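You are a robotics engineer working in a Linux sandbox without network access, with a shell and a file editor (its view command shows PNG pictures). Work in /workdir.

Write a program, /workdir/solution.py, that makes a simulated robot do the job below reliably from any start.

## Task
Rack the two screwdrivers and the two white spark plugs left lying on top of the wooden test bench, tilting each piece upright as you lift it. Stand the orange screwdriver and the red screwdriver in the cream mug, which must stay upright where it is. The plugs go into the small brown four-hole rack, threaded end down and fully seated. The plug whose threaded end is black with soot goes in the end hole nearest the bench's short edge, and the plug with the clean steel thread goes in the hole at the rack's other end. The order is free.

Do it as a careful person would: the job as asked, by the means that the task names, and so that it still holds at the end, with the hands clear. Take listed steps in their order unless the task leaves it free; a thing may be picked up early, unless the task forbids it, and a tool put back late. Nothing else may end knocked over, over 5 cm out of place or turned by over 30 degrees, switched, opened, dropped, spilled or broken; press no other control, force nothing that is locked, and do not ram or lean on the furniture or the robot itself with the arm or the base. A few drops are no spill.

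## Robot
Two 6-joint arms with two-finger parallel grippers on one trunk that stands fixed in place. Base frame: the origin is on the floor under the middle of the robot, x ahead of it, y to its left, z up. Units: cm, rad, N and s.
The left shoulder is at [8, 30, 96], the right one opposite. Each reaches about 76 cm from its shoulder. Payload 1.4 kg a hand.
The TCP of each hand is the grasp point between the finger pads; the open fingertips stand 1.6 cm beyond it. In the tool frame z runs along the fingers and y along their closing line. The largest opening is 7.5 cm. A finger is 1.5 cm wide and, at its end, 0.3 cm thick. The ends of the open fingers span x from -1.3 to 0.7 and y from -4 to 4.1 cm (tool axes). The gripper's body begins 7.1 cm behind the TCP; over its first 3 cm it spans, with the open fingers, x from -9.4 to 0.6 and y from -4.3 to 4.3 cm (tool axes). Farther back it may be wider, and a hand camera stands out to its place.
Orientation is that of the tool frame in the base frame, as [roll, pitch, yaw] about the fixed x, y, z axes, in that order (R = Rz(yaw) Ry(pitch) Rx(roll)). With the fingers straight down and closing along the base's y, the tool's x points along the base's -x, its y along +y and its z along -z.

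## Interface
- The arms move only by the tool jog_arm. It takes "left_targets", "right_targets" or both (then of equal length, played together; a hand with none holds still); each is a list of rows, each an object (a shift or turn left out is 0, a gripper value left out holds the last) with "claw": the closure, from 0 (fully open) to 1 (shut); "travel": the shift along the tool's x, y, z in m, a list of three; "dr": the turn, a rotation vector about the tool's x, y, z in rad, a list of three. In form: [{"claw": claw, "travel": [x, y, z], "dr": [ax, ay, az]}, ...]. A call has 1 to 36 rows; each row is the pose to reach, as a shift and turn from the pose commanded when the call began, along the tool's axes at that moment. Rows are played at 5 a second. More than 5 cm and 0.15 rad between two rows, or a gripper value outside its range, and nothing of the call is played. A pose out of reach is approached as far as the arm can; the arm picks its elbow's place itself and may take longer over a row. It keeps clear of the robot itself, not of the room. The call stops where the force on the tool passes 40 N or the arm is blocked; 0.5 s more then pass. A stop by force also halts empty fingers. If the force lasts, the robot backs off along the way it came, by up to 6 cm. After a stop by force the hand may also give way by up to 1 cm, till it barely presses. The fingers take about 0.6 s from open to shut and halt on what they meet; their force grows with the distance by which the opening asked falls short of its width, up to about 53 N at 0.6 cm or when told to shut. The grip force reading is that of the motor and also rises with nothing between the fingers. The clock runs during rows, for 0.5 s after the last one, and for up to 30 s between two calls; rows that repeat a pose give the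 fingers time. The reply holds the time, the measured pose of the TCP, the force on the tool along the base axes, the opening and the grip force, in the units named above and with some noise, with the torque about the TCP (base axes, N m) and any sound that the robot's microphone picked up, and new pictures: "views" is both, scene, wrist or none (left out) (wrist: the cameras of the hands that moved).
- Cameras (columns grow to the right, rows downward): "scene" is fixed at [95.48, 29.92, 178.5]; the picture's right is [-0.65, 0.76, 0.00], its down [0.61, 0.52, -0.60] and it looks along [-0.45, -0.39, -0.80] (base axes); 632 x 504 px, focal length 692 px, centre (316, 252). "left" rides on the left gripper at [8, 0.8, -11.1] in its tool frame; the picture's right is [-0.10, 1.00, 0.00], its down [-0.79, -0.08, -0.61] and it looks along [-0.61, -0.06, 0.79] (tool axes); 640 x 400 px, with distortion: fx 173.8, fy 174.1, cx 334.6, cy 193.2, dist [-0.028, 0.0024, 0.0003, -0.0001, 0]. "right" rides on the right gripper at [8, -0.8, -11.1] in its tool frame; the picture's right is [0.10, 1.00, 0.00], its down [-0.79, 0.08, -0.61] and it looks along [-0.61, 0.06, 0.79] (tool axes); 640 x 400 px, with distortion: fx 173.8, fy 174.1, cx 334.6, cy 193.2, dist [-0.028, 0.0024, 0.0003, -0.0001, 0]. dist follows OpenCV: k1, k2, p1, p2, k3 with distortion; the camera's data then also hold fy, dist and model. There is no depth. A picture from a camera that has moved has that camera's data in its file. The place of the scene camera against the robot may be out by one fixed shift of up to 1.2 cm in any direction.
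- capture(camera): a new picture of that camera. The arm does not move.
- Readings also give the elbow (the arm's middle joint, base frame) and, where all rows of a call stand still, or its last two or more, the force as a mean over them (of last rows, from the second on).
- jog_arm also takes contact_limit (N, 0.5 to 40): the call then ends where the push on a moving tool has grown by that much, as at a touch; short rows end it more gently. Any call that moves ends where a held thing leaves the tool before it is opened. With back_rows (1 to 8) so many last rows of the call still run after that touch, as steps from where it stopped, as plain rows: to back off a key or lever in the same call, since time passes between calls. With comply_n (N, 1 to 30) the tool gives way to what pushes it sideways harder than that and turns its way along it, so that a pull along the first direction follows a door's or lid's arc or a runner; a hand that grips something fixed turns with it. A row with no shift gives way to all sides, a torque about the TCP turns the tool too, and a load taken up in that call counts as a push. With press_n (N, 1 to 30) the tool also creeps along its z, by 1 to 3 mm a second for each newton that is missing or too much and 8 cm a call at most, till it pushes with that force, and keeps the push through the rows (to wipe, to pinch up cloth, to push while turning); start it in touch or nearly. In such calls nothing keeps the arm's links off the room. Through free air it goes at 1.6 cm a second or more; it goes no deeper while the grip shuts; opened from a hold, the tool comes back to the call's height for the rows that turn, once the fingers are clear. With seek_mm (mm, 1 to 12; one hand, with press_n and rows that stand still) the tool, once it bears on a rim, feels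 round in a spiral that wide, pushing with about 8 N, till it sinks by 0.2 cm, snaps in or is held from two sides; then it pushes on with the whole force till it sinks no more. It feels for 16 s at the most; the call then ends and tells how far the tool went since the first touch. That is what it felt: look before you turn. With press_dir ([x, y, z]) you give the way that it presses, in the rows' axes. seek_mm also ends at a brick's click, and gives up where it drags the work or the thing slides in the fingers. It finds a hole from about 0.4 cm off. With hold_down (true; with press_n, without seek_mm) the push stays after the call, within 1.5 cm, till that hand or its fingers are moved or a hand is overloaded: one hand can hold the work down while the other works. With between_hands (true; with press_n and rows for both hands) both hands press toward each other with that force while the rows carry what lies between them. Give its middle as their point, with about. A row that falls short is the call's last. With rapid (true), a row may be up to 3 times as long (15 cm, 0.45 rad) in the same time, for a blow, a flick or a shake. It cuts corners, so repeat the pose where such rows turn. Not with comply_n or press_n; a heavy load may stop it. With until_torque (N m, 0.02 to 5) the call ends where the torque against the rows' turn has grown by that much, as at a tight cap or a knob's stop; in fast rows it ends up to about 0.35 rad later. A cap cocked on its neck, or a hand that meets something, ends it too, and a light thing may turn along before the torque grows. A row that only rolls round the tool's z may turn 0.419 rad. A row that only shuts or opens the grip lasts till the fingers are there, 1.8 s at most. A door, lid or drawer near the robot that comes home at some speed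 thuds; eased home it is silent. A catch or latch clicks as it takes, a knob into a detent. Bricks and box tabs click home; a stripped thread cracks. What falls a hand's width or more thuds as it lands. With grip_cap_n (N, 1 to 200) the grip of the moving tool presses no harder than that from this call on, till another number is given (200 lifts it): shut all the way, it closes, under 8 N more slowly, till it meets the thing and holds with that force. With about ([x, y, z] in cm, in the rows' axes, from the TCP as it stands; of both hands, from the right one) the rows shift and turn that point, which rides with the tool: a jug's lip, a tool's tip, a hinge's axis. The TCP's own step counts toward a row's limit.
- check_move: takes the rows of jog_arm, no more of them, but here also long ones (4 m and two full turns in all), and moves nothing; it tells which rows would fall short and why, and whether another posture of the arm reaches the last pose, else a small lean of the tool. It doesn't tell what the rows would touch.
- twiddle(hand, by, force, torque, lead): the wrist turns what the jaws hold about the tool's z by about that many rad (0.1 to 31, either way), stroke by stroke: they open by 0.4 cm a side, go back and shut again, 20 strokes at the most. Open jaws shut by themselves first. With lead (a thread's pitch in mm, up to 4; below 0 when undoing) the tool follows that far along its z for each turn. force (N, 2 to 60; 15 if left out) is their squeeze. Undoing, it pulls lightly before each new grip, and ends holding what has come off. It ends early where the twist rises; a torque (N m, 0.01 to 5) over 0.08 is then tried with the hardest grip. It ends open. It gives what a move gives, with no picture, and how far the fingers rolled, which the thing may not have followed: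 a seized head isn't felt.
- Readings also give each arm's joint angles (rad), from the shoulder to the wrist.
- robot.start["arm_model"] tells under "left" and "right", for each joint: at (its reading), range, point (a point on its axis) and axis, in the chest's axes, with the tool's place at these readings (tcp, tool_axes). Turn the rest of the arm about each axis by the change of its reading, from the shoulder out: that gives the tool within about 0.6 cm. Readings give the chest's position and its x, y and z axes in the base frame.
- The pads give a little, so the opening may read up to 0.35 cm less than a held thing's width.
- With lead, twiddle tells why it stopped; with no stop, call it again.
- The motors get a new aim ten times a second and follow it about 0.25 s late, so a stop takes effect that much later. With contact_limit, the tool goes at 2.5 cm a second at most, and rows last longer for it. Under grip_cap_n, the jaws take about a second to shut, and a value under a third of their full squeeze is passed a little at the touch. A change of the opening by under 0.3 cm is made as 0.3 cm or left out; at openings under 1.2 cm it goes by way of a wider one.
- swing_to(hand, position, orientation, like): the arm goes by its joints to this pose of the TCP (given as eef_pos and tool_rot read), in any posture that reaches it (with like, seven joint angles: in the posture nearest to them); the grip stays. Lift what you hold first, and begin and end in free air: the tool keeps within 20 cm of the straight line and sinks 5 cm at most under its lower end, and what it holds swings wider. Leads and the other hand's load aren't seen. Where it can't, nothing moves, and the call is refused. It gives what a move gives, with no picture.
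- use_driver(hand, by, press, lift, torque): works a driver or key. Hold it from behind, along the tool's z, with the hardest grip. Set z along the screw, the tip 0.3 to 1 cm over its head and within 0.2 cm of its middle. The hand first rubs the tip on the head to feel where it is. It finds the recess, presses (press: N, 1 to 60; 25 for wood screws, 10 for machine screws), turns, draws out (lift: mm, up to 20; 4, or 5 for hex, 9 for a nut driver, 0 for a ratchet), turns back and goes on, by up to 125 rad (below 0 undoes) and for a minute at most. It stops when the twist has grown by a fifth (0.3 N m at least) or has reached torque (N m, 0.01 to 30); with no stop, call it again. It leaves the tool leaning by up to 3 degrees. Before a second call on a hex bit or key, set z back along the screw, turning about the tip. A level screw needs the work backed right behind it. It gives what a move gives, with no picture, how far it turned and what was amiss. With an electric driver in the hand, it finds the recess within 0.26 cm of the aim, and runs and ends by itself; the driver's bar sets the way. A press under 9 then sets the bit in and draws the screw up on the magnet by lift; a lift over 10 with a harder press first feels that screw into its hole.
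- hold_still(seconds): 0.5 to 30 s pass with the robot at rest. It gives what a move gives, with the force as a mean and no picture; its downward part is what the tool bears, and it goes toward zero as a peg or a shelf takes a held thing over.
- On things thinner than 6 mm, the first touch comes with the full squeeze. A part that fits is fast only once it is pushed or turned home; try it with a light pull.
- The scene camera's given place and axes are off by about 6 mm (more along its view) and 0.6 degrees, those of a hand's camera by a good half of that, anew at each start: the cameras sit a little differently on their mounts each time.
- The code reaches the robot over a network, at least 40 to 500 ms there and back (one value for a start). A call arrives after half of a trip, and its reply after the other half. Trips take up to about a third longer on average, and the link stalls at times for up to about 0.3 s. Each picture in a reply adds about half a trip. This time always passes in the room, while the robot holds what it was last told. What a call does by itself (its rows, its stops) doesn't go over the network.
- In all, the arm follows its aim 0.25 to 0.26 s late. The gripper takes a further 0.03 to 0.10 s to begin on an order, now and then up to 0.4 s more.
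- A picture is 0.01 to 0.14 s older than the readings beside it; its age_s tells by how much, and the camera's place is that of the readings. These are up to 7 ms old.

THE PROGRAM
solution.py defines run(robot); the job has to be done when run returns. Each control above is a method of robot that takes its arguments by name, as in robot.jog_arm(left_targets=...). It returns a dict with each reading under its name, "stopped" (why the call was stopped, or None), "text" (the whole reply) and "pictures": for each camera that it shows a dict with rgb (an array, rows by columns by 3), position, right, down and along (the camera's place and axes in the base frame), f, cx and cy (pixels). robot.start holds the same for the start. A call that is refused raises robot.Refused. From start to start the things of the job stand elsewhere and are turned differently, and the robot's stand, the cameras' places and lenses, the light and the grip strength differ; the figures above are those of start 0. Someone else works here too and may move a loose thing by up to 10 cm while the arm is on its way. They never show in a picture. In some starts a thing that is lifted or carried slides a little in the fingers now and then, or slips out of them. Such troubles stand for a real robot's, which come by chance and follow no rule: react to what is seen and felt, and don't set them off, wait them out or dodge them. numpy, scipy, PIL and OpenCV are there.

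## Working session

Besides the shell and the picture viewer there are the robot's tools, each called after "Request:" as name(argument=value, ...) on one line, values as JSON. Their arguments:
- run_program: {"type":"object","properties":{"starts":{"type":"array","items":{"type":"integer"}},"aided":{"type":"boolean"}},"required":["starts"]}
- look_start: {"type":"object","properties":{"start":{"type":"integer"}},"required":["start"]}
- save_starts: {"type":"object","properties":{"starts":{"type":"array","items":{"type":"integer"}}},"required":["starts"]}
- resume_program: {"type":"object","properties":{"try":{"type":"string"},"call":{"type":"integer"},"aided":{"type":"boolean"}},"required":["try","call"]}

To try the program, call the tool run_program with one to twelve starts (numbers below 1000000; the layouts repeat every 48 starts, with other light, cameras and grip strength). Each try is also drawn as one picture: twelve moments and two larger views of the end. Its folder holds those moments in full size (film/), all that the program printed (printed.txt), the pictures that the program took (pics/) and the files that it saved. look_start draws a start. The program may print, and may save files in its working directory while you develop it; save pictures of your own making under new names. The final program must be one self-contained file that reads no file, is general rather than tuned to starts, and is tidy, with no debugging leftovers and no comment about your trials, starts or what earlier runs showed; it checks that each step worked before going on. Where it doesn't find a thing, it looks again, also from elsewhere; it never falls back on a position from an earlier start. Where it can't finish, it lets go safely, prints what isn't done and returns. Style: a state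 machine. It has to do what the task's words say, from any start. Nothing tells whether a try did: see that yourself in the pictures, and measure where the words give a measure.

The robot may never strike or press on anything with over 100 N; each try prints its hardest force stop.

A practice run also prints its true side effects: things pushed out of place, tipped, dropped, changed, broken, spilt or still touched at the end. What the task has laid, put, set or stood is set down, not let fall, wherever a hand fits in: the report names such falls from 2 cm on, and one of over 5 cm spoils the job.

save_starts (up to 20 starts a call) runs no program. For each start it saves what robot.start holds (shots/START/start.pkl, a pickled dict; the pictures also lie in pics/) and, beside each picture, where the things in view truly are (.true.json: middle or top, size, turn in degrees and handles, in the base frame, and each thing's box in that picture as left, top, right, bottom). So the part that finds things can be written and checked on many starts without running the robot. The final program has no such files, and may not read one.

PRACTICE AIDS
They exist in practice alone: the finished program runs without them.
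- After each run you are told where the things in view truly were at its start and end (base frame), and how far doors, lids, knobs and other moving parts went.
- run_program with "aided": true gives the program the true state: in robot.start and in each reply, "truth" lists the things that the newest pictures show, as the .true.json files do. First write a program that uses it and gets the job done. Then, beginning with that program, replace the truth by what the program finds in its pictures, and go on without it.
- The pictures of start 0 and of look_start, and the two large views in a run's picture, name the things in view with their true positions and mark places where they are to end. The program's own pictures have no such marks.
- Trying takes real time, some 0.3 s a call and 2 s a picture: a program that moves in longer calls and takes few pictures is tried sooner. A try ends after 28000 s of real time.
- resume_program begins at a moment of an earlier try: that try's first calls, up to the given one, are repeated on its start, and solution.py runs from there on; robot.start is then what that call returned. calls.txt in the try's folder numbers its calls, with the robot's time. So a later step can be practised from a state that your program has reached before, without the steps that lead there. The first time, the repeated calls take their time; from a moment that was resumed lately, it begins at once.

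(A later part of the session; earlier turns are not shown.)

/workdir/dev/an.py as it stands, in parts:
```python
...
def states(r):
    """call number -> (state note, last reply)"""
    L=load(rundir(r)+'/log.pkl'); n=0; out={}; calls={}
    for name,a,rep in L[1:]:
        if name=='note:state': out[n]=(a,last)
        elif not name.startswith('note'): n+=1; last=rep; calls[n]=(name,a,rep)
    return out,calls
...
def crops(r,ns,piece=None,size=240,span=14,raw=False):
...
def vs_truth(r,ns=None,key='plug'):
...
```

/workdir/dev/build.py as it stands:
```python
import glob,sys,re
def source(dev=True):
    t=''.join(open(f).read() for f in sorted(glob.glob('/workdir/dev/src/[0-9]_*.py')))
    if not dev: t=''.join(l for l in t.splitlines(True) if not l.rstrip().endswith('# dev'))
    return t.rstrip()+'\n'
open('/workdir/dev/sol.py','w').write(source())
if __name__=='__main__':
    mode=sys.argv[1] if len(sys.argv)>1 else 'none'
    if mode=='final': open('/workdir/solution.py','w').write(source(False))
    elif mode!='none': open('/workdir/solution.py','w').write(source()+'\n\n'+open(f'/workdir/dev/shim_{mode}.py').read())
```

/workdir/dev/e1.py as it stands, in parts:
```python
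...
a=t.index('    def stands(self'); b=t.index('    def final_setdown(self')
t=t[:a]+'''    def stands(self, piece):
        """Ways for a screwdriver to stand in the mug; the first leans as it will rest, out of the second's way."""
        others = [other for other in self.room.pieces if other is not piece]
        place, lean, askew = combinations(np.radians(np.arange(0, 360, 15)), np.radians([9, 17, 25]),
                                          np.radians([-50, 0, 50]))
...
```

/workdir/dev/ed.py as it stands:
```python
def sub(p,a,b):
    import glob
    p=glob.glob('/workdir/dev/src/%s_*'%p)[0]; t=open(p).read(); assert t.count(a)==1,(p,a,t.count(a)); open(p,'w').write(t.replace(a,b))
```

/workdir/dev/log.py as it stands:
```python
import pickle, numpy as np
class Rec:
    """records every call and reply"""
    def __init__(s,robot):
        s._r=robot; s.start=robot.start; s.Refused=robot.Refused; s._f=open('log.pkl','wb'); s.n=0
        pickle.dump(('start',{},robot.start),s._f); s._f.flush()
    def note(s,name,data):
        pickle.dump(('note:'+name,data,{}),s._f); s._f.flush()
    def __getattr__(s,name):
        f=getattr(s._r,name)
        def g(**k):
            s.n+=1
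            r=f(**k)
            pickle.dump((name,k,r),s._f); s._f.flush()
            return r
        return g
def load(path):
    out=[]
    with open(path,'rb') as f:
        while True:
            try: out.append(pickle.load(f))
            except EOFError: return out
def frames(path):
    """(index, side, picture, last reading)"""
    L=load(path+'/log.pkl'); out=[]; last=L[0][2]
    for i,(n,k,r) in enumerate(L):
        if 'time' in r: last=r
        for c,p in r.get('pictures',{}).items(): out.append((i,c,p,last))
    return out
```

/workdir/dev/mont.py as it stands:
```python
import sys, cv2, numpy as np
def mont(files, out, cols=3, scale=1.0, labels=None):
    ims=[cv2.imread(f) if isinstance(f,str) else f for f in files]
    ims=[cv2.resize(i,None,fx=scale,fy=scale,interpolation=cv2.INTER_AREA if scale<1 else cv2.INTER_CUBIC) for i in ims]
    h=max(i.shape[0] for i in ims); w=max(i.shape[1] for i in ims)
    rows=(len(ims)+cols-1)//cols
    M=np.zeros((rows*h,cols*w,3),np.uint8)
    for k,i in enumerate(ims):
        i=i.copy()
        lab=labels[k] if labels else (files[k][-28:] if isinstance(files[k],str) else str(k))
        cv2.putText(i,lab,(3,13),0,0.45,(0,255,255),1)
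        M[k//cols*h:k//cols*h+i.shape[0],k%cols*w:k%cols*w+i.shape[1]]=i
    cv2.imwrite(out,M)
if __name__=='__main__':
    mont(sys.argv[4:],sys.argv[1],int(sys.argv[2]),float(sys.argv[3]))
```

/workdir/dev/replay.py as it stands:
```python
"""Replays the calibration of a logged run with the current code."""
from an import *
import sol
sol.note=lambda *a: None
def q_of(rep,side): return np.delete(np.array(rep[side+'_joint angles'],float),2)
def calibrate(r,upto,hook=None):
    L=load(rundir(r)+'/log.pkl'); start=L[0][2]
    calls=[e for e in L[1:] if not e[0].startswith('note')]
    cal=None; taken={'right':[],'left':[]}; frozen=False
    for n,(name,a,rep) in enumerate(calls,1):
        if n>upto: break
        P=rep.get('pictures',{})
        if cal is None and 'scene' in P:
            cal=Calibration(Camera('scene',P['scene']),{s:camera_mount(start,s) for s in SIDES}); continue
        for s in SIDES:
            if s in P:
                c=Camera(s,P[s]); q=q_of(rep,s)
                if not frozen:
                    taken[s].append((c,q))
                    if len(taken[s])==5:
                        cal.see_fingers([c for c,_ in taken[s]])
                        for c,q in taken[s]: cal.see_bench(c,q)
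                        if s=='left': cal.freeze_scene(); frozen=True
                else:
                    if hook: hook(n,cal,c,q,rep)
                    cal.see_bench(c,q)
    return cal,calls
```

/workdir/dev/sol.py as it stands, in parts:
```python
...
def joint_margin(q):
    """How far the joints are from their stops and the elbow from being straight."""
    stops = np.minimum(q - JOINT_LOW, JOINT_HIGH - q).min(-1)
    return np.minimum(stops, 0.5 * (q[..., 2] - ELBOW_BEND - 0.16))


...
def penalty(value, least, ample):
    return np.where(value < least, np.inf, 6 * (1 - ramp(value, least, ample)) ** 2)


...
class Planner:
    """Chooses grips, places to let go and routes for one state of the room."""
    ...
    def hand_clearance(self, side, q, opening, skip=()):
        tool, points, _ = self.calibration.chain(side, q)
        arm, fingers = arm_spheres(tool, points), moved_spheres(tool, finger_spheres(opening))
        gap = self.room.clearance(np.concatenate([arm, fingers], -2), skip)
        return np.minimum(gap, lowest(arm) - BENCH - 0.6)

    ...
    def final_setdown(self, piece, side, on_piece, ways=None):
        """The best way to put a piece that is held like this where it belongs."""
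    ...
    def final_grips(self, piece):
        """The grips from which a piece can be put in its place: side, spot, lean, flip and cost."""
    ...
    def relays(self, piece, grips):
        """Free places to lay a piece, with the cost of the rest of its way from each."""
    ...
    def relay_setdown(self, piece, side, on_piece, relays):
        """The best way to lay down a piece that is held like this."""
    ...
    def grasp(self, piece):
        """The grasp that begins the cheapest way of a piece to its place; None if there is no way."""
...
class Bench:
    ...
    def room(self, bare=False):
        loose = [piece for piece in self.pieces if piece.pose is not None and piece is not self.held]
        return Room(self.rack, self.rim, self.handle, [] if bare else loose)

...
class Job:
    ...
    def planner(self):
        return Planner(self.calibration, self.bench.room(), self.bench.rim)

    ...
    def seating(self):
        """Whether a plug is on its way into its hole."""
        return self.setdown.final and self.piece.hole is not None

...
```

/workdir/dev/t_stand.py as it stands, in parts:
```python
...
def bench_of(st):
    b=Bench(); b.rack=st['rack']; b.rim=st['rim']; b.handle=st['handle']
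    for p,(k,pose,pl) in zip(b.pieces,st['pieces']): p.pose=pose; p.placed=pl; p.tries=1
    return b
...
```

```bash
cd /workdir/dev; sed -n 1,40p t_stand.py; cat > t_why.py <<'E'
from t_stand import *
from replay import calibrate
r='015_start32'
S,C=states(r)
for n in (138,163,187,212,236,260):
    st,rep=S[n]; b=bench_of(st); cal,_=calibrate(r,n)
    piece=b.pieces[1]; b.held=piece
    pl=Planner(cal,b.room(),b.rim)
    on=np.linalg.inv(st['hold'])
    sd=pl.final_setdown(piece,'right',on)
    g=pl.final_grips(piece)
    print(n,'cost',sd.cost,'on',on[:3,2],on[:3,3],'grips',[(a[1],round(np.degrees(a[2])),a[3],round(a[4],1)) for a in g][:5])
E
time python t_why.py
```

```text
import sys; sys.path.insert(0,'/workdir/dev')
from an import *
import sol
sol.note=lambda *a: None
def views_of(st,rep):
    views=[]
    for nm,pose,bl in st['views']:
        if nm in rep.get('pictures',{}):
            v=View(Camera(nm,rep['pictures'][nm]).at(pose),st['wood'][nm]); v.blockers=bl; views.append(v)
    return views
def bench_of(st):
    b=Bench(); b.rack=st['rack']; b.rim=st['rim']; b.handle=st['handle']
    for p,(k,pose,pl) in zip(b.pieces,st['pieces']): p.pose=pose; p.placed=pl; p.tries=1
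    return b
if __name__=='__main__':
  for r in sys.argv[1:]:
    S,C=states(r); last=None
    for n,(st,rep) in S.items():
        if len(st['views'])!=1 or st['held']: continue
        T=[t for t in rep['truth'] if 'screw' in t['name']]
        key=str([np.round(t['centre']) for t in T])
        if key==last: continue
        last=key
        b=bench_of(st); views=views_of(st,rep); out=[]
        for p in b.pieces[:2]:
            vs=b.hiding(views,p.name)
            st_=[b.refine(p,vs,q) for q in search(p.shape,vs[0],b.standing_poses(p),2)]
            ly=search(p.shape,vs[0],b.lying_poses(p,vs[0]),2); ly+=[reversed_pose(p.kind,q) for q in ly]
            ly=[b.refine(p,vs,q) for q in ly]
            sb=max(st_,key=lambda f:f[1],default=(None,0))
            out.append('%s %s stand %.2f (seen %.2f raw %.2f) lie %.2f'%(p.name[:3],'IN ' if p.placed else '   ',sb[1],0 if sb[0] is None else p.shape.visible(vs[0],sb[0]).sum(),0 if sb[0] is None else p.shape.quality(vs[0],sb[0],p.shape.visible(vs[0],sb[0])),max([f[1] for f in ly],default=0)))
        print(r,n,sum(t['centre'][2]>90 for t in T),' | '.join(out))
138 cost inf on [ 1.    0.   -0.03] [-0.35  0.   13.25] grips [(12.0, 2, 1, 24.2), (13.5, -8, 1, 33.1)]
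163 cost inf on [ 1.    0.   -0.04] [-0.36  0.   13.15] grips [(13.5, 2, 1, 14.5), (12.0, 2, 1, 24.2)]
187 cost inf on [ 1.    0.   -0.04] [-0.39  0.   13.16] grips [(13.5, 2, 1, 14.4), (12.0, 2, 1, 24.1)]
212 cost inf on [ 1.    0.   -0.03] [-0.46  0.   13.23] grips [(12.0, 2, 1, 24.1), (13.5, -8, 1, 33.0)]
236 cost inf on [ 1.    0.   -0.04] [-0.38  0.   13.22] grips [(13.5, 2, 1, 14.3), (12.0, 2, 1, 24.1), (13.5, -8, 1, 33.0)]
260 cost 14.769290358700243 on [ 1.    0.   -0.03] [-0.38  0.   13.31] grips [(13.5, 2, 1, 14.3), (12.0, 2, 1, 24.2), (13.5, -8, 1, 33.0)]
real	2m34.584s
user	2m26.679s
sys	0m9.092s
```

```bash
cd /workdir/dev; cp -r src src_v4; cat ed.py; cat > /tmp/e.py <<'E'
import sys; sys.path.insert(0,'/workdir/dev')
from ed import sub
sub('4_plan','''    """Chooses grips, places to let go and routes for one state of the room."""

    def __init__(self, calibration, room, rim):
        self.calibration, self.room, self.rim = calibration, room, rim
''','''    """Chooses grips, places to let go and routes for one state of the room; leeway relaxes the limits a little."""

    def __init__(self, calibration, room, rim, leeway=0.0):
        self.calibration, self.room, self.rim, self.leeway = calibration, room, rim, leeway
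''')
sub('4_plan','''            cost[ok] += 0.6 * penalty(np.minimum(joint_margin(q), joint_margin(true) + 0.02), 0.04, 0.22)
''','''            margin = np.minimum(joint_margin(q), joint_margin(true) + 0.02)
            cost[ok] += 0.6 * penalty(margin, 0.04 - 0.02 * self.leeway, 0.22)
''')
sub('4_plan','''penalty(self.hand_clearance(side, q, opening[ok], skip), 0, 1.3)''','''penalty(self.hand_clearance(side, q, opening[ok], skip), -0.3 * self.leeway, 1.3)''')
sub('4_plan','''penalty(gap, -1.6, 0.2) + np.abs(askew)''','''penalty(gap, -1.6 - 0.3 * self.leeway, 0.2) + np.abs(askew)''')
sub('7_job','''    def planner(self):
        return Planner(self.calibration, self.bench.room(), self.bench.rim)
''','''    def planner(self, leeway=0.0):
        return Planner(self.calibration, self.bench.room(), self.bench.rim, leeway)
''')
sub('7_job','''        if self.setdown.cost > 25 or self.misses > 2:
            relay = planner.relay_setdown(piece, side, on_piece, planner.relays(piece, planner.final_grips(piece)))
            if np.isfinite(relay.cost):
                self.setdown = relay
''','''        if self.grasp.direct and not np.isfinite(self.setdown.cost):
            self.setdown = self.planner(leeway=1.0).final_setdown(piece, side, on_piece)
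        if self.setdown.cost > 25 or self.misses > 2:
            relay = planner.relay_setdown(piece, side, on_piece, planner.relays(piece, planner.final_grips(piece)))
            if relay.cost < (np.inf if self.misses > 2 else self.setdown.cost):
                self.setdown = relay
''')
sub('4_plan','''    opening: float


@dataclass
class Setdown:''','''    opening: float
    direct: bool = False    # whether this grip is meant to take the piece all the way


@dataclass
class Setdown:''')
sub('4_plan','''                grasp.cost += last
''','''                grasp.cost, grasp.direct = grasp.cost + last, True
''')
sub('7_job','''short < (0.3 if self.seating() else 0.7)''','''short < (0.3 if self.seating() else 1.3)''')
E
python /tmp/e.py; python build.py; for r in 015_start29 015_start27 015_start33; do echo == $r; cat ../runs/$r/printed.txt; grep -E "^[0-9]+ (grasp|width|setdown|short|STATE (recover|search))" ../runs/$r/notes.txt | cut -c1-130; done
```

```text
def sub(p,a,b):
    import glob
    p=glob.glob('/workdir/dev/src/%s_*'%p)[0]; t=open(p).read(); assert t.count(a)==1,(p,a,t.count(a)); open(p,'w').write(t.replace(a,b))
== 015_start29
All four pieces are in place.
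29 grasp red screwdriver right 11.99 [0.81 0.   0.59] [-0.44  0.   10.67] 5.20
38 width 2.92
40 setdown False 11.99 [ 39.89 -36.09  87.4 ] [0.26 0.97 0.  ]
47 short [-0.1   0.02  0.01]
54 grasp red screwdriver right 2.79 [ 1.    0.   -0.03] [-0.48  0.   13.24] 5.20
61 width 2.92
63 setdown True 2.79 [81.05 -9.47 87.3 ] [-0.11 -0.41  0.91]
71 short [-0.05  0.05  0.  ]
78 grasp orange screwdriver right 16.32 [ 0.81 -0.    0.59] [-0.44  0.   10.67] 5.20
86 width 2.92
88 setdown False 16.32 [ 42.39 -12.91  87.4 ] [ 0.26 -0.97  0.  ]
95 short [ 0.07 -0.07  0.02]
102 grasp orange screwdriver right 7.40 [ 1.   -0.   -0.03] [-0.48 -0.   13.24] 5.20
109 width 2.89
111 setdown True 7.41 [ 81.17 -12.41  87.3 ] [-0.21  0.21  0.96]
120 short [-0.16  0.38 -0.06]
127 grasp clean plug right 1.88 [ 0.89  0.13 -0.44] [-1.17 -0.16  5.87] 3.80
135 width 1.15
137 setdown True 0.26 [64.66  7.7  87.2 ] [0. 0. 1.]
149 short [-0.03  0.02  0.01]
156 grasp sooty plug right 0.00 [ 0.9  -0.   -0.44] [-0.9   0.    5.87] 3.80
164 width 1.15
166 setdown True 0.00 [49.66  7.56 87.2 ] [0. 0. 1.]
175 short [-0.07  0.13  0.09]
== 015_start27
All four pieces are in place.
29 grasp orange screwdriver right 5.90 [0.95 0.27 0.14] [-1.08 -0.31 11.56] 4.30
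39 width 2.77
41 setdown True 1.12 [65.41 -1.94 87.3 ] [ 0.28 -0.08  0.96]
49 short [0.04 0.01 0.14]
56 grasp red screwdriver right 12.87 [0.81 0.   0.59] [-0.44  0.   10.67] 5.20
64 width 2.92
66 setdown False 12.86 [ 36.41 -17.61  87.4 ] [0.97 0.26 0.  ]
74 short [-0.01  0.01  0.01]
81 grasp red screwdriver right 4.36 [ 0.99 -0.    0.14] [-0.5   0.   13.06] 5.20
88 width 2.92
90 setdown True 4.31 [65.23 -1.65 87.3 ] [-0.03 -0.15  0.99]
99 short [0.11 0.17 0.16]
106 grasp clean plug right 10.86 [ 0.8   0.11 -0.59] [-0.98 -0.14  4.33] 3.80
113 width 2.18
115 setdown False 9.14 [47.33  5.5  87.14] [-0.87 -0.5   0.  ]
122 short [ 0.01 -0.07  0.11]
129 grasp clean plug left 0.00 [ 0.9   0.   -0.44] [-0.9   0.    5.87] 3.80
138 width 1.15
140 setdown True 0.00 [64.63 11.78 87.2 ] [0. 0. 1.]
149 short [ 0.02 -0.13  0.11]
157 grasp sooty plug right 0.41 [ 0.81  0.   -0.59] [-0.88  0.    6.05] 3.80
164 width 1.15
166 setdown True 0.00 [49.63 11.94 87.2 ] [0. 0. 1.]
174 short [0.15 0.13 0.1 ]
== 015_start33
carry was interrupted: stopped in row 7 (right hand): the held thing left the tool; the commanded pose is now the measured one
the clean plug has shifted in the fingers
All four pieces are in place.
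29 grasp red screwdriver right 4.11 [0.95 0.27 0.14] [-1.08 -0.31 13.06] 4.30
36 width 2.73
38 setdown True 0.00 [72.32  5.79 87.3 ] [-0.   -0.42  0.91]
39 STATE recover red screwdriver right
44 grasp orange screwdriver right 9.00 [0.81 0.   0.59] [-0.44 -0.   10.67] 5.20
52 width 2.91
54 setdown False 9.00 [ 46.11 -23.59  87.4 ] [-0.26  0.97  0.  ]
61 short [ 0.05 -0.06  0.08]
68 grasp orange screwdriver right 0.00 [ 1.    0.   -0.03] [-0.48 -0.   13.24] 5.20
75 width 2.91
77 setdown True 0.00 [72.89  5.77 87.3 ] [-0.11 -0.41  0.91]
85 short [ 0.06 -0.02 -0.08]
92 grasp red screwdriver right 11.90 [0.81 0.   0.59] [-0.44  0.   10.67] 5.20
99 width 2.91
101 setdown False 11.90 [40.5  3.5 87.4] [0. 1. 0.]
109 short [-0.03  0.16  0.05]
116 grasp red screwdriver left 2.06 [ 1.    0.   -0.03] [-0.48 -0.   13.24] 5.20
125 width 2.91
127 setdown True 1.45 [72.43  3.74 87.3 ] [0.04 0.15 0.99]
137 short [ 0.03 -0.15 -0.07]
144 grasp clean plug right 13.94 [ 0.78  0.22 -0.59] [-1.11 -0.32  4.33] 3.00
151 width 1.92
153 setdown False 9.13 [47.83 -8.21 87.14] [-0.97 -0.26  0.  ]
160 short [-0.01  0.01  0.03]
167 grasp clean plug left 0.01 [ 0.81  0.   -0.59] [-0.88  0.    6.05] 3.80
176 width 1.15
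178 setdown True 0.00 [64.2  17.59 87.2 ] [0. 0. 1.]
181 setdown False 9.20 [45.5  29.83 87.14] [-0.5  -0.87  0.  ]
183 setdown False 9.20 [45.5  29.83 87.14] [-0.5  -0.87  0.  ]
189 short [0.77 0.36 3.39]
197 grasp clean plug left 0.00 [ 0.9  -0.   -0.44] [-0.9  -0.    5.87] 3.80
204 width 1.15
206 setdown True 0.00 [64.2  17.59 87.2 ] [0. 0. 1.]
215 short [ 0.02  0.04 -0.07]
222 grasp sooty plug right 9.00 [ 0.91  0.   -0.41] [-0.77 -0.    4.18] 3.80
227 grasp sooty plug right 4.35 [ 0.81  0.   -0.59] [-0.88  0.    6.05] 3.80
236 width 1.18
238 setdown True 0.00 [49.2  17.53 87.2 ] [0. 0. 1.]
248 short [-0.03 -0.08  0.01]Traceback (most recent call last):
  File "/tmp/e.py", line 3, in <module>
    sub('4_plan','''    """Chooses grips, places to let go and routes for one state of the room."""
    ~~~^^^^^^^^^^^^^^^^^^^^^^^^^^^^^^^^^^^^^^^^^^^^^^^^^^^^^^^^^^^^^^^^^^^^^^^^^^^^^^^^^^^^^^^^^^^^
    
    
    ...<5 lines>...
            self.calibration, self.room, self.rim, self.leeway = calibration, room, rim, leeway
            ^^^^^^^^^^^^^^^^^^^^^^^^^^^^^^^^^^^^^^^^^^^^^^^^^^^^^^^^^^^^^^^^^^^^^^^^^^^^^^^^^^^
    ''')
    ^^^^
  File "/workdir/dev/ed.py", line 3, in sub
    p=glob.glob('/workdir/dev/src/%s_*'%p)[0]; t=open(p).read(); assert t.count(a)==1,(p,a,t.count(a)); open(p,'w').write(t.replace(a,b))
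      ~~~~~~~~~~~~~~~~~~~~~~~~~~~~~~~~~~~~^^^
IndexError: list index out of range
```

```bash
cd /workdir/dev; sed -i "s/'4_plan'/'4'/; s/'7_job'/'7'/" /tmp/e.py; python /tmp/e.py; python build.py; sed -n '/^178 /,/^197 /p' ../runs/015_start33/notes.txt | grep -v -E "settle|mug|^[0-9]+ [012] " | cut -c1-170; cat track.py
```

```text
178 bench True [0.76 29.74] [-0.03  0.11  0.  ] [ 0.02 -0.04 -0.11]
178 held [-0.09 -0.02  0.06] 0.13
178 cpu 100.07 [[ora [73.4  5.4 87.1] True] [red [75.4  3.3 86.8] True] [cle [47.8 -7.9 91.1] False] [soo [44.7  5.4 87. ] False]]
178 STATE carry clean plug left
178 setdown True 0.00 [64.2  17.59 87.2 ] [0. 0. 1.]
180 STATE align clean plug left
181 bench True [0.61 12.42] [-0.21 -0.22 -0.29] [-0.01 -0.26  0.07]
181 held [1.33 0.05 1.07] 1.71
181 cpu 101.14 [[ora [73.4  5.4 87.1] True] [red [75.4  3.3 86.8] True] [cle [65.6 17.8 95.1] False] [soo [44.7  5.4 87. ] False]]
181 STATE carry clean plug left
181 setdown False 9.20 [45.5  29.83 87.14] [-0.5  -0.87  0.  ]
182 STATE align clean plug left
183 bench True [0.77 29.92] [-0.17 -0.01  0.26] [ 0.04  0.19 -0.13]
183 held [ 1.27 -0.01  0.88] 1.54
183 cpu 102.67 [[ora [73.4  5.4 87.1] True] [red [75.4  3.3 86.8] True] [cle [45.1 29.2 91.8] False] [soo [44.7  5.4 87. ] False]]
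183 STATE carry clean plug left
183 setdown False 9.20 [45.5  29.83 87.14] [-0.5  -0.87  0.  ]
184 STATE align clean plug left
185 bench True [0.78 29.91] [-0.07 -0.08 -0.18] [-0.02 -0.14 -0.04]
185 held [ 0.48 -0.02  0.01] 0.47
185 cpu 104.19 [[ora [73.4  5.4 87.1] True] [red [75.4  3.3 86.8] True] [cle [45.7 29.5 92.9] False] [soo [44.7  5.4 87. ] False]]
185 off [ 0.15 -0.32  1.26]
187 bench True [0.78 28.59] [-0.05 -0.08 -0.09] [0.01 0.03 0.03]
187 held [-0.25 -0.    0.03] 0.31
187 cpu 105.27 [[ora [73.4  5.4 87.1] True] [red [75.4  3.3 86.8] True] [cle [45.5 29.8 91.4] False] [soo [44.7  5.4 87. ] False]]
187 off [-0.01 -0.04 -0.22]
187 STATE lower clean plug left
188 sunk [0.   0.   3.15] [ 0.19 -0.    0.3 ]
189 sunk [0.   0.   1.57] [0.77 0.36 1.82]
189 short [0.77 0.36 3.39]
189 STATE release clean plug left
193 bench True [0.77 30.59] [ 0.01 -0.02  0.2 ] [ 0.04  0.09 -0.09]
193 shades [-1.03 -0.10]
193 cpu 108.99 [[ora [73.4  5.4 87.1] True] [red [75.4  3.3 86.8] True] [cle [42.6 29.8 87. ] False] [soo [44.7  5.4 87. ] False]]
193 STATE look clean plug left
import sys; sys.path.insert(0,'/workdir/dev')
from an import *
def track(r,side,lo,hi,key=None):
    S,C=states(r); aim=None
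    for n in sorted(C):
        name,a,rep=C[n]
        if name=='swing_to' and a['hand']==side: aim=np.delete(np.array(a['like']),2); 
        q=np.delete(np.array(rep[side+'_joint angles']),2) if side+'_joint angles' in rep else None
        if name=='jog_arm' and side+'_targets' in a and aim is not None:
            row=a[side+'_targets'][-1]
            T=chain(side,aim)[0]@pose_of(turn_of(np.array(row.get('dr',[0,0,0.]))),100*np.array(row.get('travel',[0,0,0.])))
            aim=solve(side,T)
            if rep['stopped']: aim=q
        if lo<=n<=hi and name=='jog_arm':
            t=[t for t in rep.get('truth',[]) if key and key in t['name'] and 'centre' in t]
            print(n,'rows',len(a.get(side+'_targets',[])),'q',np.round(q*1000),'aim-q',np.round((aim-q)*1000),'F',np.array(rep[side+'_force']),[(x['centre'],x['tilt']) for x in t])
if __name__=='__main__': track(sys.argv[1],sys.argv[2],int(sys.argv[3]),int(sys.argv[4]),sys.argv[5] if len(sys.argv)>5 else None)
```

```bash
cd /workdir/dev; python - <<'E'
from an import *
ims,lab=crops('015_start33',[178,181,183,187],'clean',size=300,span=18)
mont(ims,'m1.png',4,1,lab)
vs_truth('015_start33',[178,181,183,185,187,193],'clean')
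E
python track.py 015_start33 left 176 193 spare
```

```text
178 clean  mine [43.82 -8.93 91.15] tilt 90 | true-mine [ 0.18 -0.27  0.05] tilt 90 size [2.4, 2.0, 8.2] [90.2, 92.3]
181 clean  mine [65.33 17.88 99.22] tilt 3 | true-mine [ 2.47 -0.18 -0.32] tilt 80 size [2.4, 2.0, 8.2] [96.8, 101.1]
183 clean  mine [43.06 25.63 91.79] tilt 90 | true-mine [ 1.04  0.87 -0.99] tilt 16 size [2.4, 2.0, 8.2] [86.5, 95.2]
185 clean  mine [43.58 25.97 92.95] tilt 89 | true-mine [ 1.12  0.83 -0.55] tilt 16 size [2.4, 2.0, 8.2] [88.1, 96.8]
187 clean  mine [43.44 26.24 91.43] tilt 90 | true-mine [ 1.06  0.86 -0.43] tilt 17 size [2.4, 2.0, 8.2] [86.6, 95.3]
193 clean  mine [40.06 26.62 87.04] tilt 90 | true-mine [ 0.34 -0.42 -0.04] tilt 90 size [2.4, 2.0, 8.2] [85.5, 88.6]
176 rows 3 q [ 1082.   897.  1164.   867.  2164. -1857.] aim-q [-3. -7.  4. -4. -8. -5.] F [ 1.3 -5.3 -0.6] [([44.0, -9.2, 87.0], 90)]
177 rows 6 q [ 1080.   859.  1061.  1014.  2161. -1861.] aim-q [ -2. -18. -16.   6.   2.  -2.] F [-0.8  0.3 -2.9] [([44.0, -9.2, 91.2], 90)]
178 rows 1 q [ 1080.   859.  1061.  1014.  2161. -1861.] aim-q [ -2. -18. -16.   6.   2.  -2.] F [-0.9  1.2 -2.4] [([44.0, -9.2, 91.2], 90)]
179 rows 25 q [ 459.  625. 1154.  525. 2049.   -2.] aim-q [ -3. -29.   0. -23.   0.   2.] F [-0.2  0.9 -2.6] [([64.0, 11.9, 97.9], 73)]
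180 rows 8 q [ 323.  625. 1175.  408. 2026.  393.] aim-q [  1.  14. -12.  -5.   3.   5.] F [ 3.9 -1.4  2. ] [([67.8, 17.7, 99.0], 80)]
181 rows 1 q [ 323.  627. 1175.  408. 2026.  393.] aim-q [  1.  12. -12.  -5.   3.   5.] F [ 1.3 -0.3  0.6] [([67.8, 17.7, 98.9], 80)]
182 rows 25 q [  492.   272.  1862.   906.  2192. -1600.] aim-q [  3. -11.  -2.   8.  15.  -3.] F [ 3.9 -1.9 -0.8] [([44.1, 26.5, 90.8], 16)]
183 rows 1 q [  492.   272.  1862.   906.  2192. -1600.] aim-q [  3. -11.  -2.   8.  15.  -3.] F [ 3.4 -2.8 -0.4] [([44.1, 26.5, 90.8], 16)]
184 rows 3 q [  475.   258.  1815.   949.  2197. -1627.] aim-q [ -6. -15.  -3.  -5.  15.  -7.] F [ 5.  -4.  -0.5] [([44.7, 26.8, 92.4], 16)]
185 rows 1 q [  475.   260.  1815.   951.  2197. -1627.] aim-q [ -6. -17.  -3.  -7.  15.  -7.] F [ 0.4 -1.2 -1.8] [([44.7, 26.8, 92.4], 16)]
186 rows 3 q [  476.   311.  1817.   951.  2211. -1616.] aim-q [-1.  9. -7.  6. 17.  1.] F [-1.7  2.1 -0.2] [([44.5, 27.1, 91.0], 17)]
187 rows 1 q [  476.   311.  1817.   951.  2211. -1616.] aim-q [-1.  9. -7.  6. 17.  1.] F [-2.4  1.9 -0.3] [([44.5, 27.1, 91.0], 17)]
188 rows 4 q [  476.   325.  1840.   909.  2220. -1620.] aim-q [ -2.  11.  14. -16.   7.  -5.] F [ 0.  -0.2  2.9] [([44.7, 27.2, 90.1], 17)]
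189 rows 5 q [  482.   330.  1883.   831.  2278. -1618.] aim-q [ -4.  28.  19.  -6. -61.   5.] F [-1.1 -0.8  6.4] [([45.4, 27.7, 90.1], 21)]
190 rows 6 q [  480.   354.  1904.   826.  2220. -1614.] aim-q [-2.  4. -2. -1. -3.  1.] F [-1.   0.3  0.1] [([40.4, 26.2, 87.0], 90)]
191 rows 3 q [  480.   354.  1904.   826.  2220. -1614.] aim-q [-2.  4. -2. -1. -3.  1.] F [-0.7  0.3  0.6] [([40.4, 26.2, 87.0], 90)]
192 rows 6 q [  562.   300.  1763.  1086.  2222. -1510.] aim-q [  6.  -7. -19.  15.  -1.   9.] F [ 0.6  0.1 -2.4] [([40.4, 26.2, 87.0], 90)]
193 rows 1 q [  562.   298.  1763.  1086.  2222. -1510.] aim-q [  6.  -5. -19.  15.  -1.   9.] F [ 0.3  0.3 -2.1] [([40.4, 26.2, 87.0], 90)]
```

View /workdir/dev/m1.png

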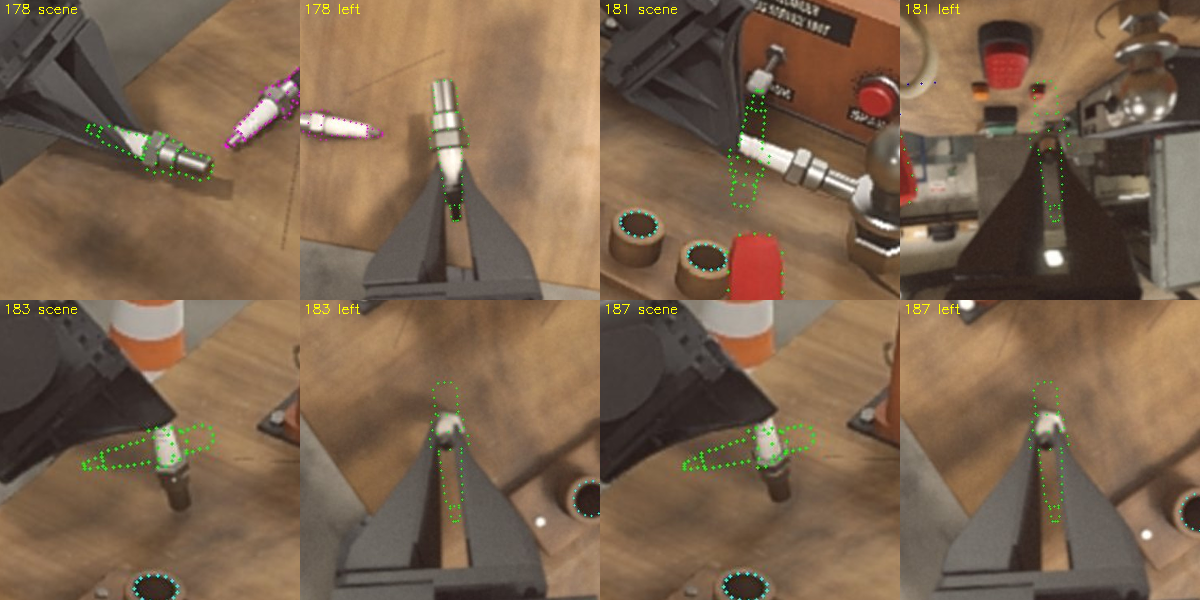

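```bash
cd /workdir/dev; cat src/3_find.py; cat t_held3.py
```

```text
# ----------------------------------------------------------------------------------------------
# Finding things in pictures
# ----------------------------------------------------------------------------------------------

RED, ORANGE, WHITE, METAL, CREAM = range(5)


def ramp(value, none, full):
    return np.clip((value - none) / (full - none), 0, 1)


def wood_colour(cameras):
    """The bench top's colour as this camera renders it, from pictures whose pose is known."""
    middle = GRID[75:225:3, 150:350:3]
    colours = np.concatenate([sample(camera.rgb, camera.project(middle))[camera.shows(middle)]
                              for camera in cameras])
    return np.median(colours, 0)


class View:
    """A placed camera's picture, read against the wood's colour, and the spheres that may block it."""

    def __init__(self, camera, wood):
        self.camera, self.blockers = camera, NOTHING
        self.shade = (camera.rgb / wood.mean()).astype(np.float32)
        self.light = np.log(self.shade.mean(2) + 0.1)
        red, green, blue = np.moveaxis(np.log((blur(camera.rgb, 0.6) + 8) / (wood + 8)), -1, 0)
        warm, yellow = red - green, green - blue
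        pale = -(warm + yellow) / np.log((wood[0] + 8) / (wood[2] + 8))
        self.looks = np.dstack([
            ramp(warm, 0.2, 0.5) * ramp(yellow, 0.05, -0.1),
            ramp(warm, 0.08, 0.24) * ramp(yellow, -0.06, 0.08) * ramp(red, -0.7, -0.3),
            ramp(pale, 0.3, 0.6) * ramp(blue, 0.35, 0.8),
            ramp(pale, 0.15, 0.55),
            ramp(warm, -0.04, -0.14) * ramp(blue, -0.4, 0.1)]).astype(np.float32)

    def behind(self, spheres):
        """This view with more in the way; what lies right at the camera is the camera itself."""
        view = copy.copy(self)
        view.blockers = np.r_[self.blockers, spheres[length(spheres[:, :3] - self.camera.eye) > spheres[:, 3] + 3.5]]
        return view

    def pixel_size(self, points):
        return length(points - self.camera.eye) / self.camera.focal[0]

    def clear(self, points):
        """Which of these points the camera can see."""
        return self.camera.frames(points) & unblocked(self.camera.eye, points, self.blockers)


class Shape:
    """A round thing along z from its lower end: parts of (from, to, radius, radius, look, weight)."""

    def __init__(self, parts, step):
        self.parts, self.colour = parts, max(parts, key=lambda part: part[5])[4]
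        limbs, ends = [], []
        for i, (low, high, first, last, look, weight) in enumerate(parts):
            count = max(2, round((high - low) / step))
            for share, side in itertools.product((np.arange(count) + 0.5) / count, (-1, 1)):
                radius = first + share * (last - first)
                limbs.append((low + share * (high - low), radius, radius, side * np.pi / 2, 0, look, weight, i))
            below = parts[i - 1][3] if i else 0
            above = parts[i + 1][2] if i + 1 < len(parts) else 0
            for height, radius, other, outward in ((low, first, below, -1), (high, last, above, 1)):
                for angle in (-0.6, 0, 0.6) if other < radius or look == WHITE else ():
                    ends.append((height, radius, other, angle, outward, look, weight, i))
        self.height, self.radius, self.other, self.angle, self.outward, look, self.weight, part = np.array(limbs + ends).T
        self.look, self.in_part = look.astype(int), part == np.arange(len(parts))[:, None]

    def outline(self, poses, eye):
        """Points on the edges that an eye sees, and the directions that lead out of each part there."""
        axis = poses[:, None, :3, 2]
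        centres = poses[:, None, :3, 3] + self.height[:, None] * axis
        toward = unit(eye - centres)
        tilt = dot(toward, axis)
        side = unit(np.cross(axis, toward))
        facing = tilt * self.outward > 0
        radius = np.where(facing, self.radius, np.maximum(self.radius, self.other))
        front = np.where(facing & (self.other == 0), -1, 1) * np.cos(self.angle)
        points = centres + radius[..., None] * (front[..., None] * np.cross(side, axis)
                                                + np.sin(self.angle)[:, None] * side)
        lengthwise = self.outward[:, None] * unit(axis - tilt[..., None] * toward)
        return points, np.where(self.outward[:, None] == 0, np.sign(self.angle)[:, None] * side, lengthwise)

    def evidence(self, view, poses, reach):
        """For each pose and edge point: how the looks change across it, and how sharp an edge it is."""
        points, normals = self.outline(poses, view.camera.eye)
        reach = np.maximum(reach, 1.1 * view.pixel_size(points))
        inner = view.camera.project(points - normals * np.minimum(reach, self.radius)[..., None])
        outer = view.camera.project(points + normals * reach[..., None])
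        looks = (sample(view.looks, inner) - sample(view.looks, outer))[:, np.arange(len(self.look)), self.look]
        return looks, np.log1p(length(sample(view.shade, inner) - sample(view.shade, outer)) / 0.2)

    def visible(self, view, pose):
        """The edge points' shares of the whole outline, 0 for those that are hidden."""
        return self.weight / self.weight.sum() * view.clear(self.outline(pose[None], view.camera.eye)[0][0])

    def quality(self, view, pose, seen):
        """How well all the parts stand out: about 1 for the thing itself; what is hidden counts as 0.6."""
        clues = self.evidence(view, pose[None], 0.3)[0][0] + 0.4 * self.evidence(view, pose[None], 0.0)[1][0]
        shares = self.in_part @ seen
        parts = self.in_part @ (seen * clues) / np.maximum(shares, 1e-6)
        return 0.6 * np.exp(np.log(np.maximum(parts, 0.05) / 0.6) @ shares)


PLUG = Shape([(0.1, 2.0, 0.69, 0.69, METAL, 1.0), (2.0, 3.0, 0.95, 0.95, METAL, 1.0), (3.0, 4.0, 1.15, 1.15, METAL, 0.6),
              (4.0, 7.3, 0.69, 0.48, WHITE, 1.3), (7.3, 8.25, 0.26, 0.26, METAL, 0.5)], 0.5)
DRIVERS = {look: Shape([(0.0, 6.8, 0.25, 0.3, METAL, 0.9), (6.8, 16.75, 1.4, 1.4, look, 1.0)], 1.1)
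           for look in (RED, ORANGE)}
MUG_RADIUS, MUG_HEIGHT, MUG_BORE, MUG_FLOOR = 3.9, 9.5, 3.5, 1.0
HANDLE_ARC = np.array([(5.2, -1.5), (6.3, -2.1), (7.1, -3.3), (7.2, -4.6), (6.8, -5.9), (5.8, -6.8)])


def varied(pose, pivot, steps):
    """A thing's pose after shifts along its own axes and tilts about a point on its z axis."""
    turns = turn_of(np.c_[steps[:, 3:], np.zeros(len(steps))])
    return pose @ pose_of(turns, steps[:, :3] + pivot * (UP - turns[..., 2]))


def fit(shape, views, pose, pivot, spread, in_sight=0.55):
    """The pose near this one that the views bear out best, and its quality, for which that share has to be in sight."""
    spread = np.array(spread, float)
    free = np.flatnonzero(spread)
    views = [(view, shape.visible(view, pose)) for view in views if view.pixel_size(pose[:3, 3]) < 0.3]
    views = [(view, seen) for view, seen in views if seen.sum() > 0.25]
    if not views:
        return pose, 0.0

    def poses_for(draws):
        return varied(pose, pivot, draws @ np.diag(spread)[free])

    def score(draws):
        total = -0.02 * dot(draws, draws)
        for view, weight in views:
            looks, edges = shape.evidence(view, poses_for(draws), reach)
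            total = total + (looks * (2.0 if reach else 0.5) + edges) @ weight
        return total

    best = np.zeros(len(free))
    for reach, scale in ((0.4, 1.0), (0.0, 0.3)):
        best, _ = climb(score, best, np.full(len(free), scale), rounds=7, count=96)
    found = poses_for(best[None])[0]
    quality = sum(shape.quality(view, found, seen) * seen.sum() for view, seen in views)
    return found, quality / max(sum(seen.sum() for _, seen in views), in_sight)


def fit_held(shape, views, pose, pivot):
    """The pose of a piece between the fingers, which may have slid along them or along itself."""
    spread = np.array([0.6, 0.05, 0.6, 0.01, 0.03])
    views = [(view, shape.visible(view, pose) * (1 + np.abs(shape.outward))) for view in views]

    def score(draws, reach=0.0):
        total = -0.02 * dot(draws, draws)
        for view, weight in views:
            looks, edges = shape.evidence(view, varied(pose, pivot, draws * spread), reach)
            total = total + (looks * (shape.look == shape.colour) + edges) @ weight
        return total

    slides = np.stack(combinations(np.linspace(-3.6, 3.6, 25), [0], np.linspace(-3.6, 3.6, 37), [0], [0]), -1)
    best, _ = climb(score, slides[score(slides, 0.15).argmax()], [0.3, 1.0, 0.2, 1.0, 0.7], rounds=7, count=96)
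    return varied(pose, pivot, best[None] * spread)[0]


def search(shape, view, poses, count):
    """The few of many poses that a view bears out best, no two of them alike."""
    if not len(poses):
        return []
    scores = shape.evidence(view, poses, 0.6)[0] @ shape.weight
    ends = carry(poses, np.outer([0, shape.parts[-1][1]], UP))
    chosen = []
    while len(chosen) < count and scores.max() > 0.1 * shape.weight.sum():
        best = np.argmax(scores)
        chosen.append(poses[best])
        scores[length(ends - ends[best]).max(1) < 4] = 0
    return chosen


def rim_evidence(view, centres, inside, outside):
    """How much brighter a level rim is than what lies within and without, at points all round it."""
    outward = level(np.linspace(0, 2 * np.pi, 20, endpoint=False))
    middle = centres[..., None, :] + outward * (inside + outside) / 2
    normal = unit(np.cross(np.cross(UP, outward), view.camera.eye - middle))
    normal *= np.sign(dot(normal, outward))[..., None] * 1.1 * view.pixel_size(middle)[..., None]
    half = outward * (outside - inside) / 2

    def step(edge, across):
        return (sample(view.light, view.camera.project(edge - across))
                - sample(view.light, view.camera.project(edge + across)))

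    return step(middle - half, -normal), step(middle + half, normal), middle


SLEEVE_BORE, SLEEVE_RADIUS, HOLE_PITCH = 1.2, 1.8, 5.0
HOLE_FLOOR, SLEEVE_TOP = BENCH + 1.2, BENCH + 3.6
HOLES = np.outer(np.arange(4) * HOLE_PITCH, [1.0, 0.0, 0.0])


def sleeve_evidence(view, centres):
    within, without, points = rim_evidence(view, centres, SLEEVE_BORE, SLEEVE_RADIUS)
    return np.tanh(within) + 0.3 * np.tanh(without), points


def mug_evidence(view, centres):
    within, without, points = rim_evidence(view, centres, MUG_BORE, MUG_RADIUS)
    pale = sample(view.looks, view.camera.project(points))[..., CREAM]
    return (np.tanh(within / 0.25) + np.tanh(without / 0.25)) * (0.15 + 0.35 * pale), points


def fit_rims(evidence, views, centres_for, spread):
    """The parameters for which the views best bear out some rims, and how clear the faintest is (0 to 1)."""
    start = np.zeros(len(spread))
    seen = np.array([view.clear(evidence(view, centres_for(start[None]))[1]) for view in views])

    def scores(draws):
        return (np.array([evidence(view, centres_for(draws))[0] for view in views]) * seen).mean(-1)

    if seen.mean((1, 2, 3)).max() < 0.2:
        return start, 0.0
    best, _ = climb(lambda draws: scores(draws).sum((0, 2)), start, spread, rounds=9, count=96)
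    return best, (scores(best[None]) / np.maximum(seen.mean(-1), 0.5)).max(0).min()


def fit_rack(views, rack):
    """Refine the rack's pose: its origin is the mouth of the hole nearest the robot's end of the bench."""
    def poses_for(draws):
        return rack @ pose_of(spin(2, draws[:, 2]), draws * [1, 1, 0])

    best, quality = fit_rims(sleeve_evidence, views, lambda draws: carry(poses_for(draws), HOLES), [0.4, 0.4, 0.016])
    return poses_for(best[None])[0], quality


def fit_mug(views, rim, spread=0.6):
    """Refine the place of the middle of the mug's rim."""
    best, quality = fit_rims(mug_evidence, views, lambda draws: rim + (draws @ np.eye(2, 3))[:, None], [spread] * 2)
    return rim + best @ np.eye(2, 3), quality


def search_rack(view):
    centres = GRID[::2, ::2] + (SLEEVE_TOP - BENCH) * UP
    seen = view.camera.shows(centres)
    scores = np.zeros(seen.shape, np.float32)
    scores[seen] = sleeve_evidence(view, centres[seen])[0].mean(-1)
    scores = cv2.dilate(scores, np.ones((2, 2)))
    best = (-np.inf, None)
    for turn in np.radians(np.arange(-30, 31, 2)):
        row = np.array([sample(scores, cell_of(centres + hole * HOLE_PITCH * level(turn)) / 2) for hole in range(4)])
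        total = row.mean(0) + row.min(0)
        if total.max() > best[0]:
            best = (total.max(), frame(centres.reshape(-1, 3)[total.argmax()], UP, level(turn)))
    return best[1]


def search_mug(view, centres):
    """The one of these places that looks most like the middle of the mug's rim."""
    around, down = combinations([-0.8, 0.0, 0.8], [1.5, 4.0, 6.5])
    wall = centres[:, None] + MUG_RADIUS * level(heading(view.camera.eye - centres)[:, None] + around) - down[:, None] * UP
    cream = sample(view.looks, view.camera.project(wall))[..., CREAM].mean(1) * view.camera.frames(centres)
    likely = cream >= 0.3 * cream.max()
    return centres[likely][(mug_evidence(view, centres[likely])[0].mean(-1) * (0.5 + cream[likely])).argmax()]


def colour_spots(view, look, height, size):
    """The places at that height where the view shows most of a colour, in a patch of about that size."""
    places = GRID[::2, ::2] + (height - BENCH) * UP
    strength = blur(sample(view.looks[..., look], view.camera.project(places)) * view.camera.frames(places),
                    size / (2 * CELL))
    peaks = (strength == cv2.dilate(strength, np.ones((5, 5)))) & (strength > 0.06)
    spots = places[peaks][np.argsort(-strength[peaks])]
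    return spots[view.clear(spots) & (view.pixel_size(spots) < 0.26) & (unit(view.camera.eye - spots)[:, 2] > 0.35)]


def handle_points(rim, turn):
    return rim + HANDLE_ARC[:, :1] * level(turn)[..., None, :] + HANDLE_ARC[:, 1:] * UP


def handle_heading(views, rim):
    """Which way the mug's handle points."""
    turns = np.radians(np.arange(0, 360, 8))
    body = rim - np.outer([1.5, 4.0, 6.5], UP)
    total = np.zeros(len(turns))
    for view in views:
        points = [handle_points(rim, turns + aside) for aside in (0, -0.35, 0.35)]
        sight = unit(points[0] - view.camera.eye)
        apart = (length(np.cross(sight[..., None, :], body - view.camera.eye)) > MUG_RADIUS + 0.4).all(-1)
        on, left, right = (sample(view.looks, view.camera.project(p))[..., CREAM] for p in points)
        total += ((on - 0.25 * (left + right) - 0.35) * apart * view.clear(points[0])).sum(1)
    return turns[np.argmax(total + 0.5 * (np.roll(total, 1) + np.roll(total, -1)))]


def shows_insulator(views, pose):
    """Whether the first view that has a plug's insulator in sight is pale and bright there."""
    points = carry(pose, np.outer([5.0, 5.7, 6.4], UP))
    for view in views:
        if view.clear(points).all():
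            pixels = view.camera.project(points)
            return sample(view.looks, pixels)[:, METAL].mean() > 0.7 and sample(view.shade, pixels).mean() > 0.7
    return False


def thread_shade(view, pose):
    """How bright a plug's thread is beside its hexagon and insulator; None where it cannot be seen."""
    shades = []
    for low, high, radius in ((0.4, 1.5, 0.45), (2.2, 3.9, 0.6), (4.6, 6.2, 0.35)):
        heights, across = combinations(np.linspace(low, high, 6), np.linspace(-radius, radius, 7))
        points = carry(pose, np.outer(heights, UP))
        toward = unit(view.camera.eye - points)
        side = unit(np.cross(pose[:3, 2], toward))
        points += across[:, None] * side + radius * np.cross(side, pose[:3, 2])
        if view.clear(points).mean() < 0.8 or abs(toward[0] @ pose[:3, 2]) > 0.8:
            return None
        shades.append(np.log(sample(view.shade, view.camera.project(points))[:, 1].mean() + 0.02))
    return shades[0] - (shades[1] + shades[2]) / 2


from t_held2 import *
DR={k:Front(v.parts,1.1) for k,v in DRIVERS.items()}
def make2(lookw,wl,endw=2):
    def est(pc,vs,tool,start):
        shape=P3 if pc.hole is not None else DR[pc.shape.colour]
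        spot=dot(carry(tool,PAD[None])[0]-start[:3,3],start[:3,2])
        spread=np.array((0.6,0.05,0.6,0.01,0.03))
        V=[(v,shape.visible(v,start)*np.where(shape.outward==0,1,endw)) for v in vs]
        def score(draws):
            poses=varied(start,spot,draws*spread); total=-0.02*dot(draws,draws)
            for v,w in V:
                looks,edges=shape.evidence(v,poses,reach)
                total=total+(looks*(shape.look==shape.colour)*(lookw if v.camera.name=='scene' else wl)+edges)@w
            return total
        x,z=combinations(np.arange(-3,3.1,0.3),np.arange(-3,3.1,0.2)); G=np.c_[x,0*x,z,0*x,0*x]
        reach=0.15; s=score(G); best=G[s.argmax()]
        reach=0.0; best,q=climb(score,best,[0.3,1,0.2,1,0.7],rounds=7,count=96)
        return varied(start,spot,(best*spread)[None])[0],q-score(np.zeros((1,5)))[0]
    return est
if __name__=='__main__':
    evaluate(make2(0.5,0.5),lambda d:True,(1.0,),show=0)
    evaluate(make2(1.0,1.0),lambda d:True,(1.0,),show=0)
```

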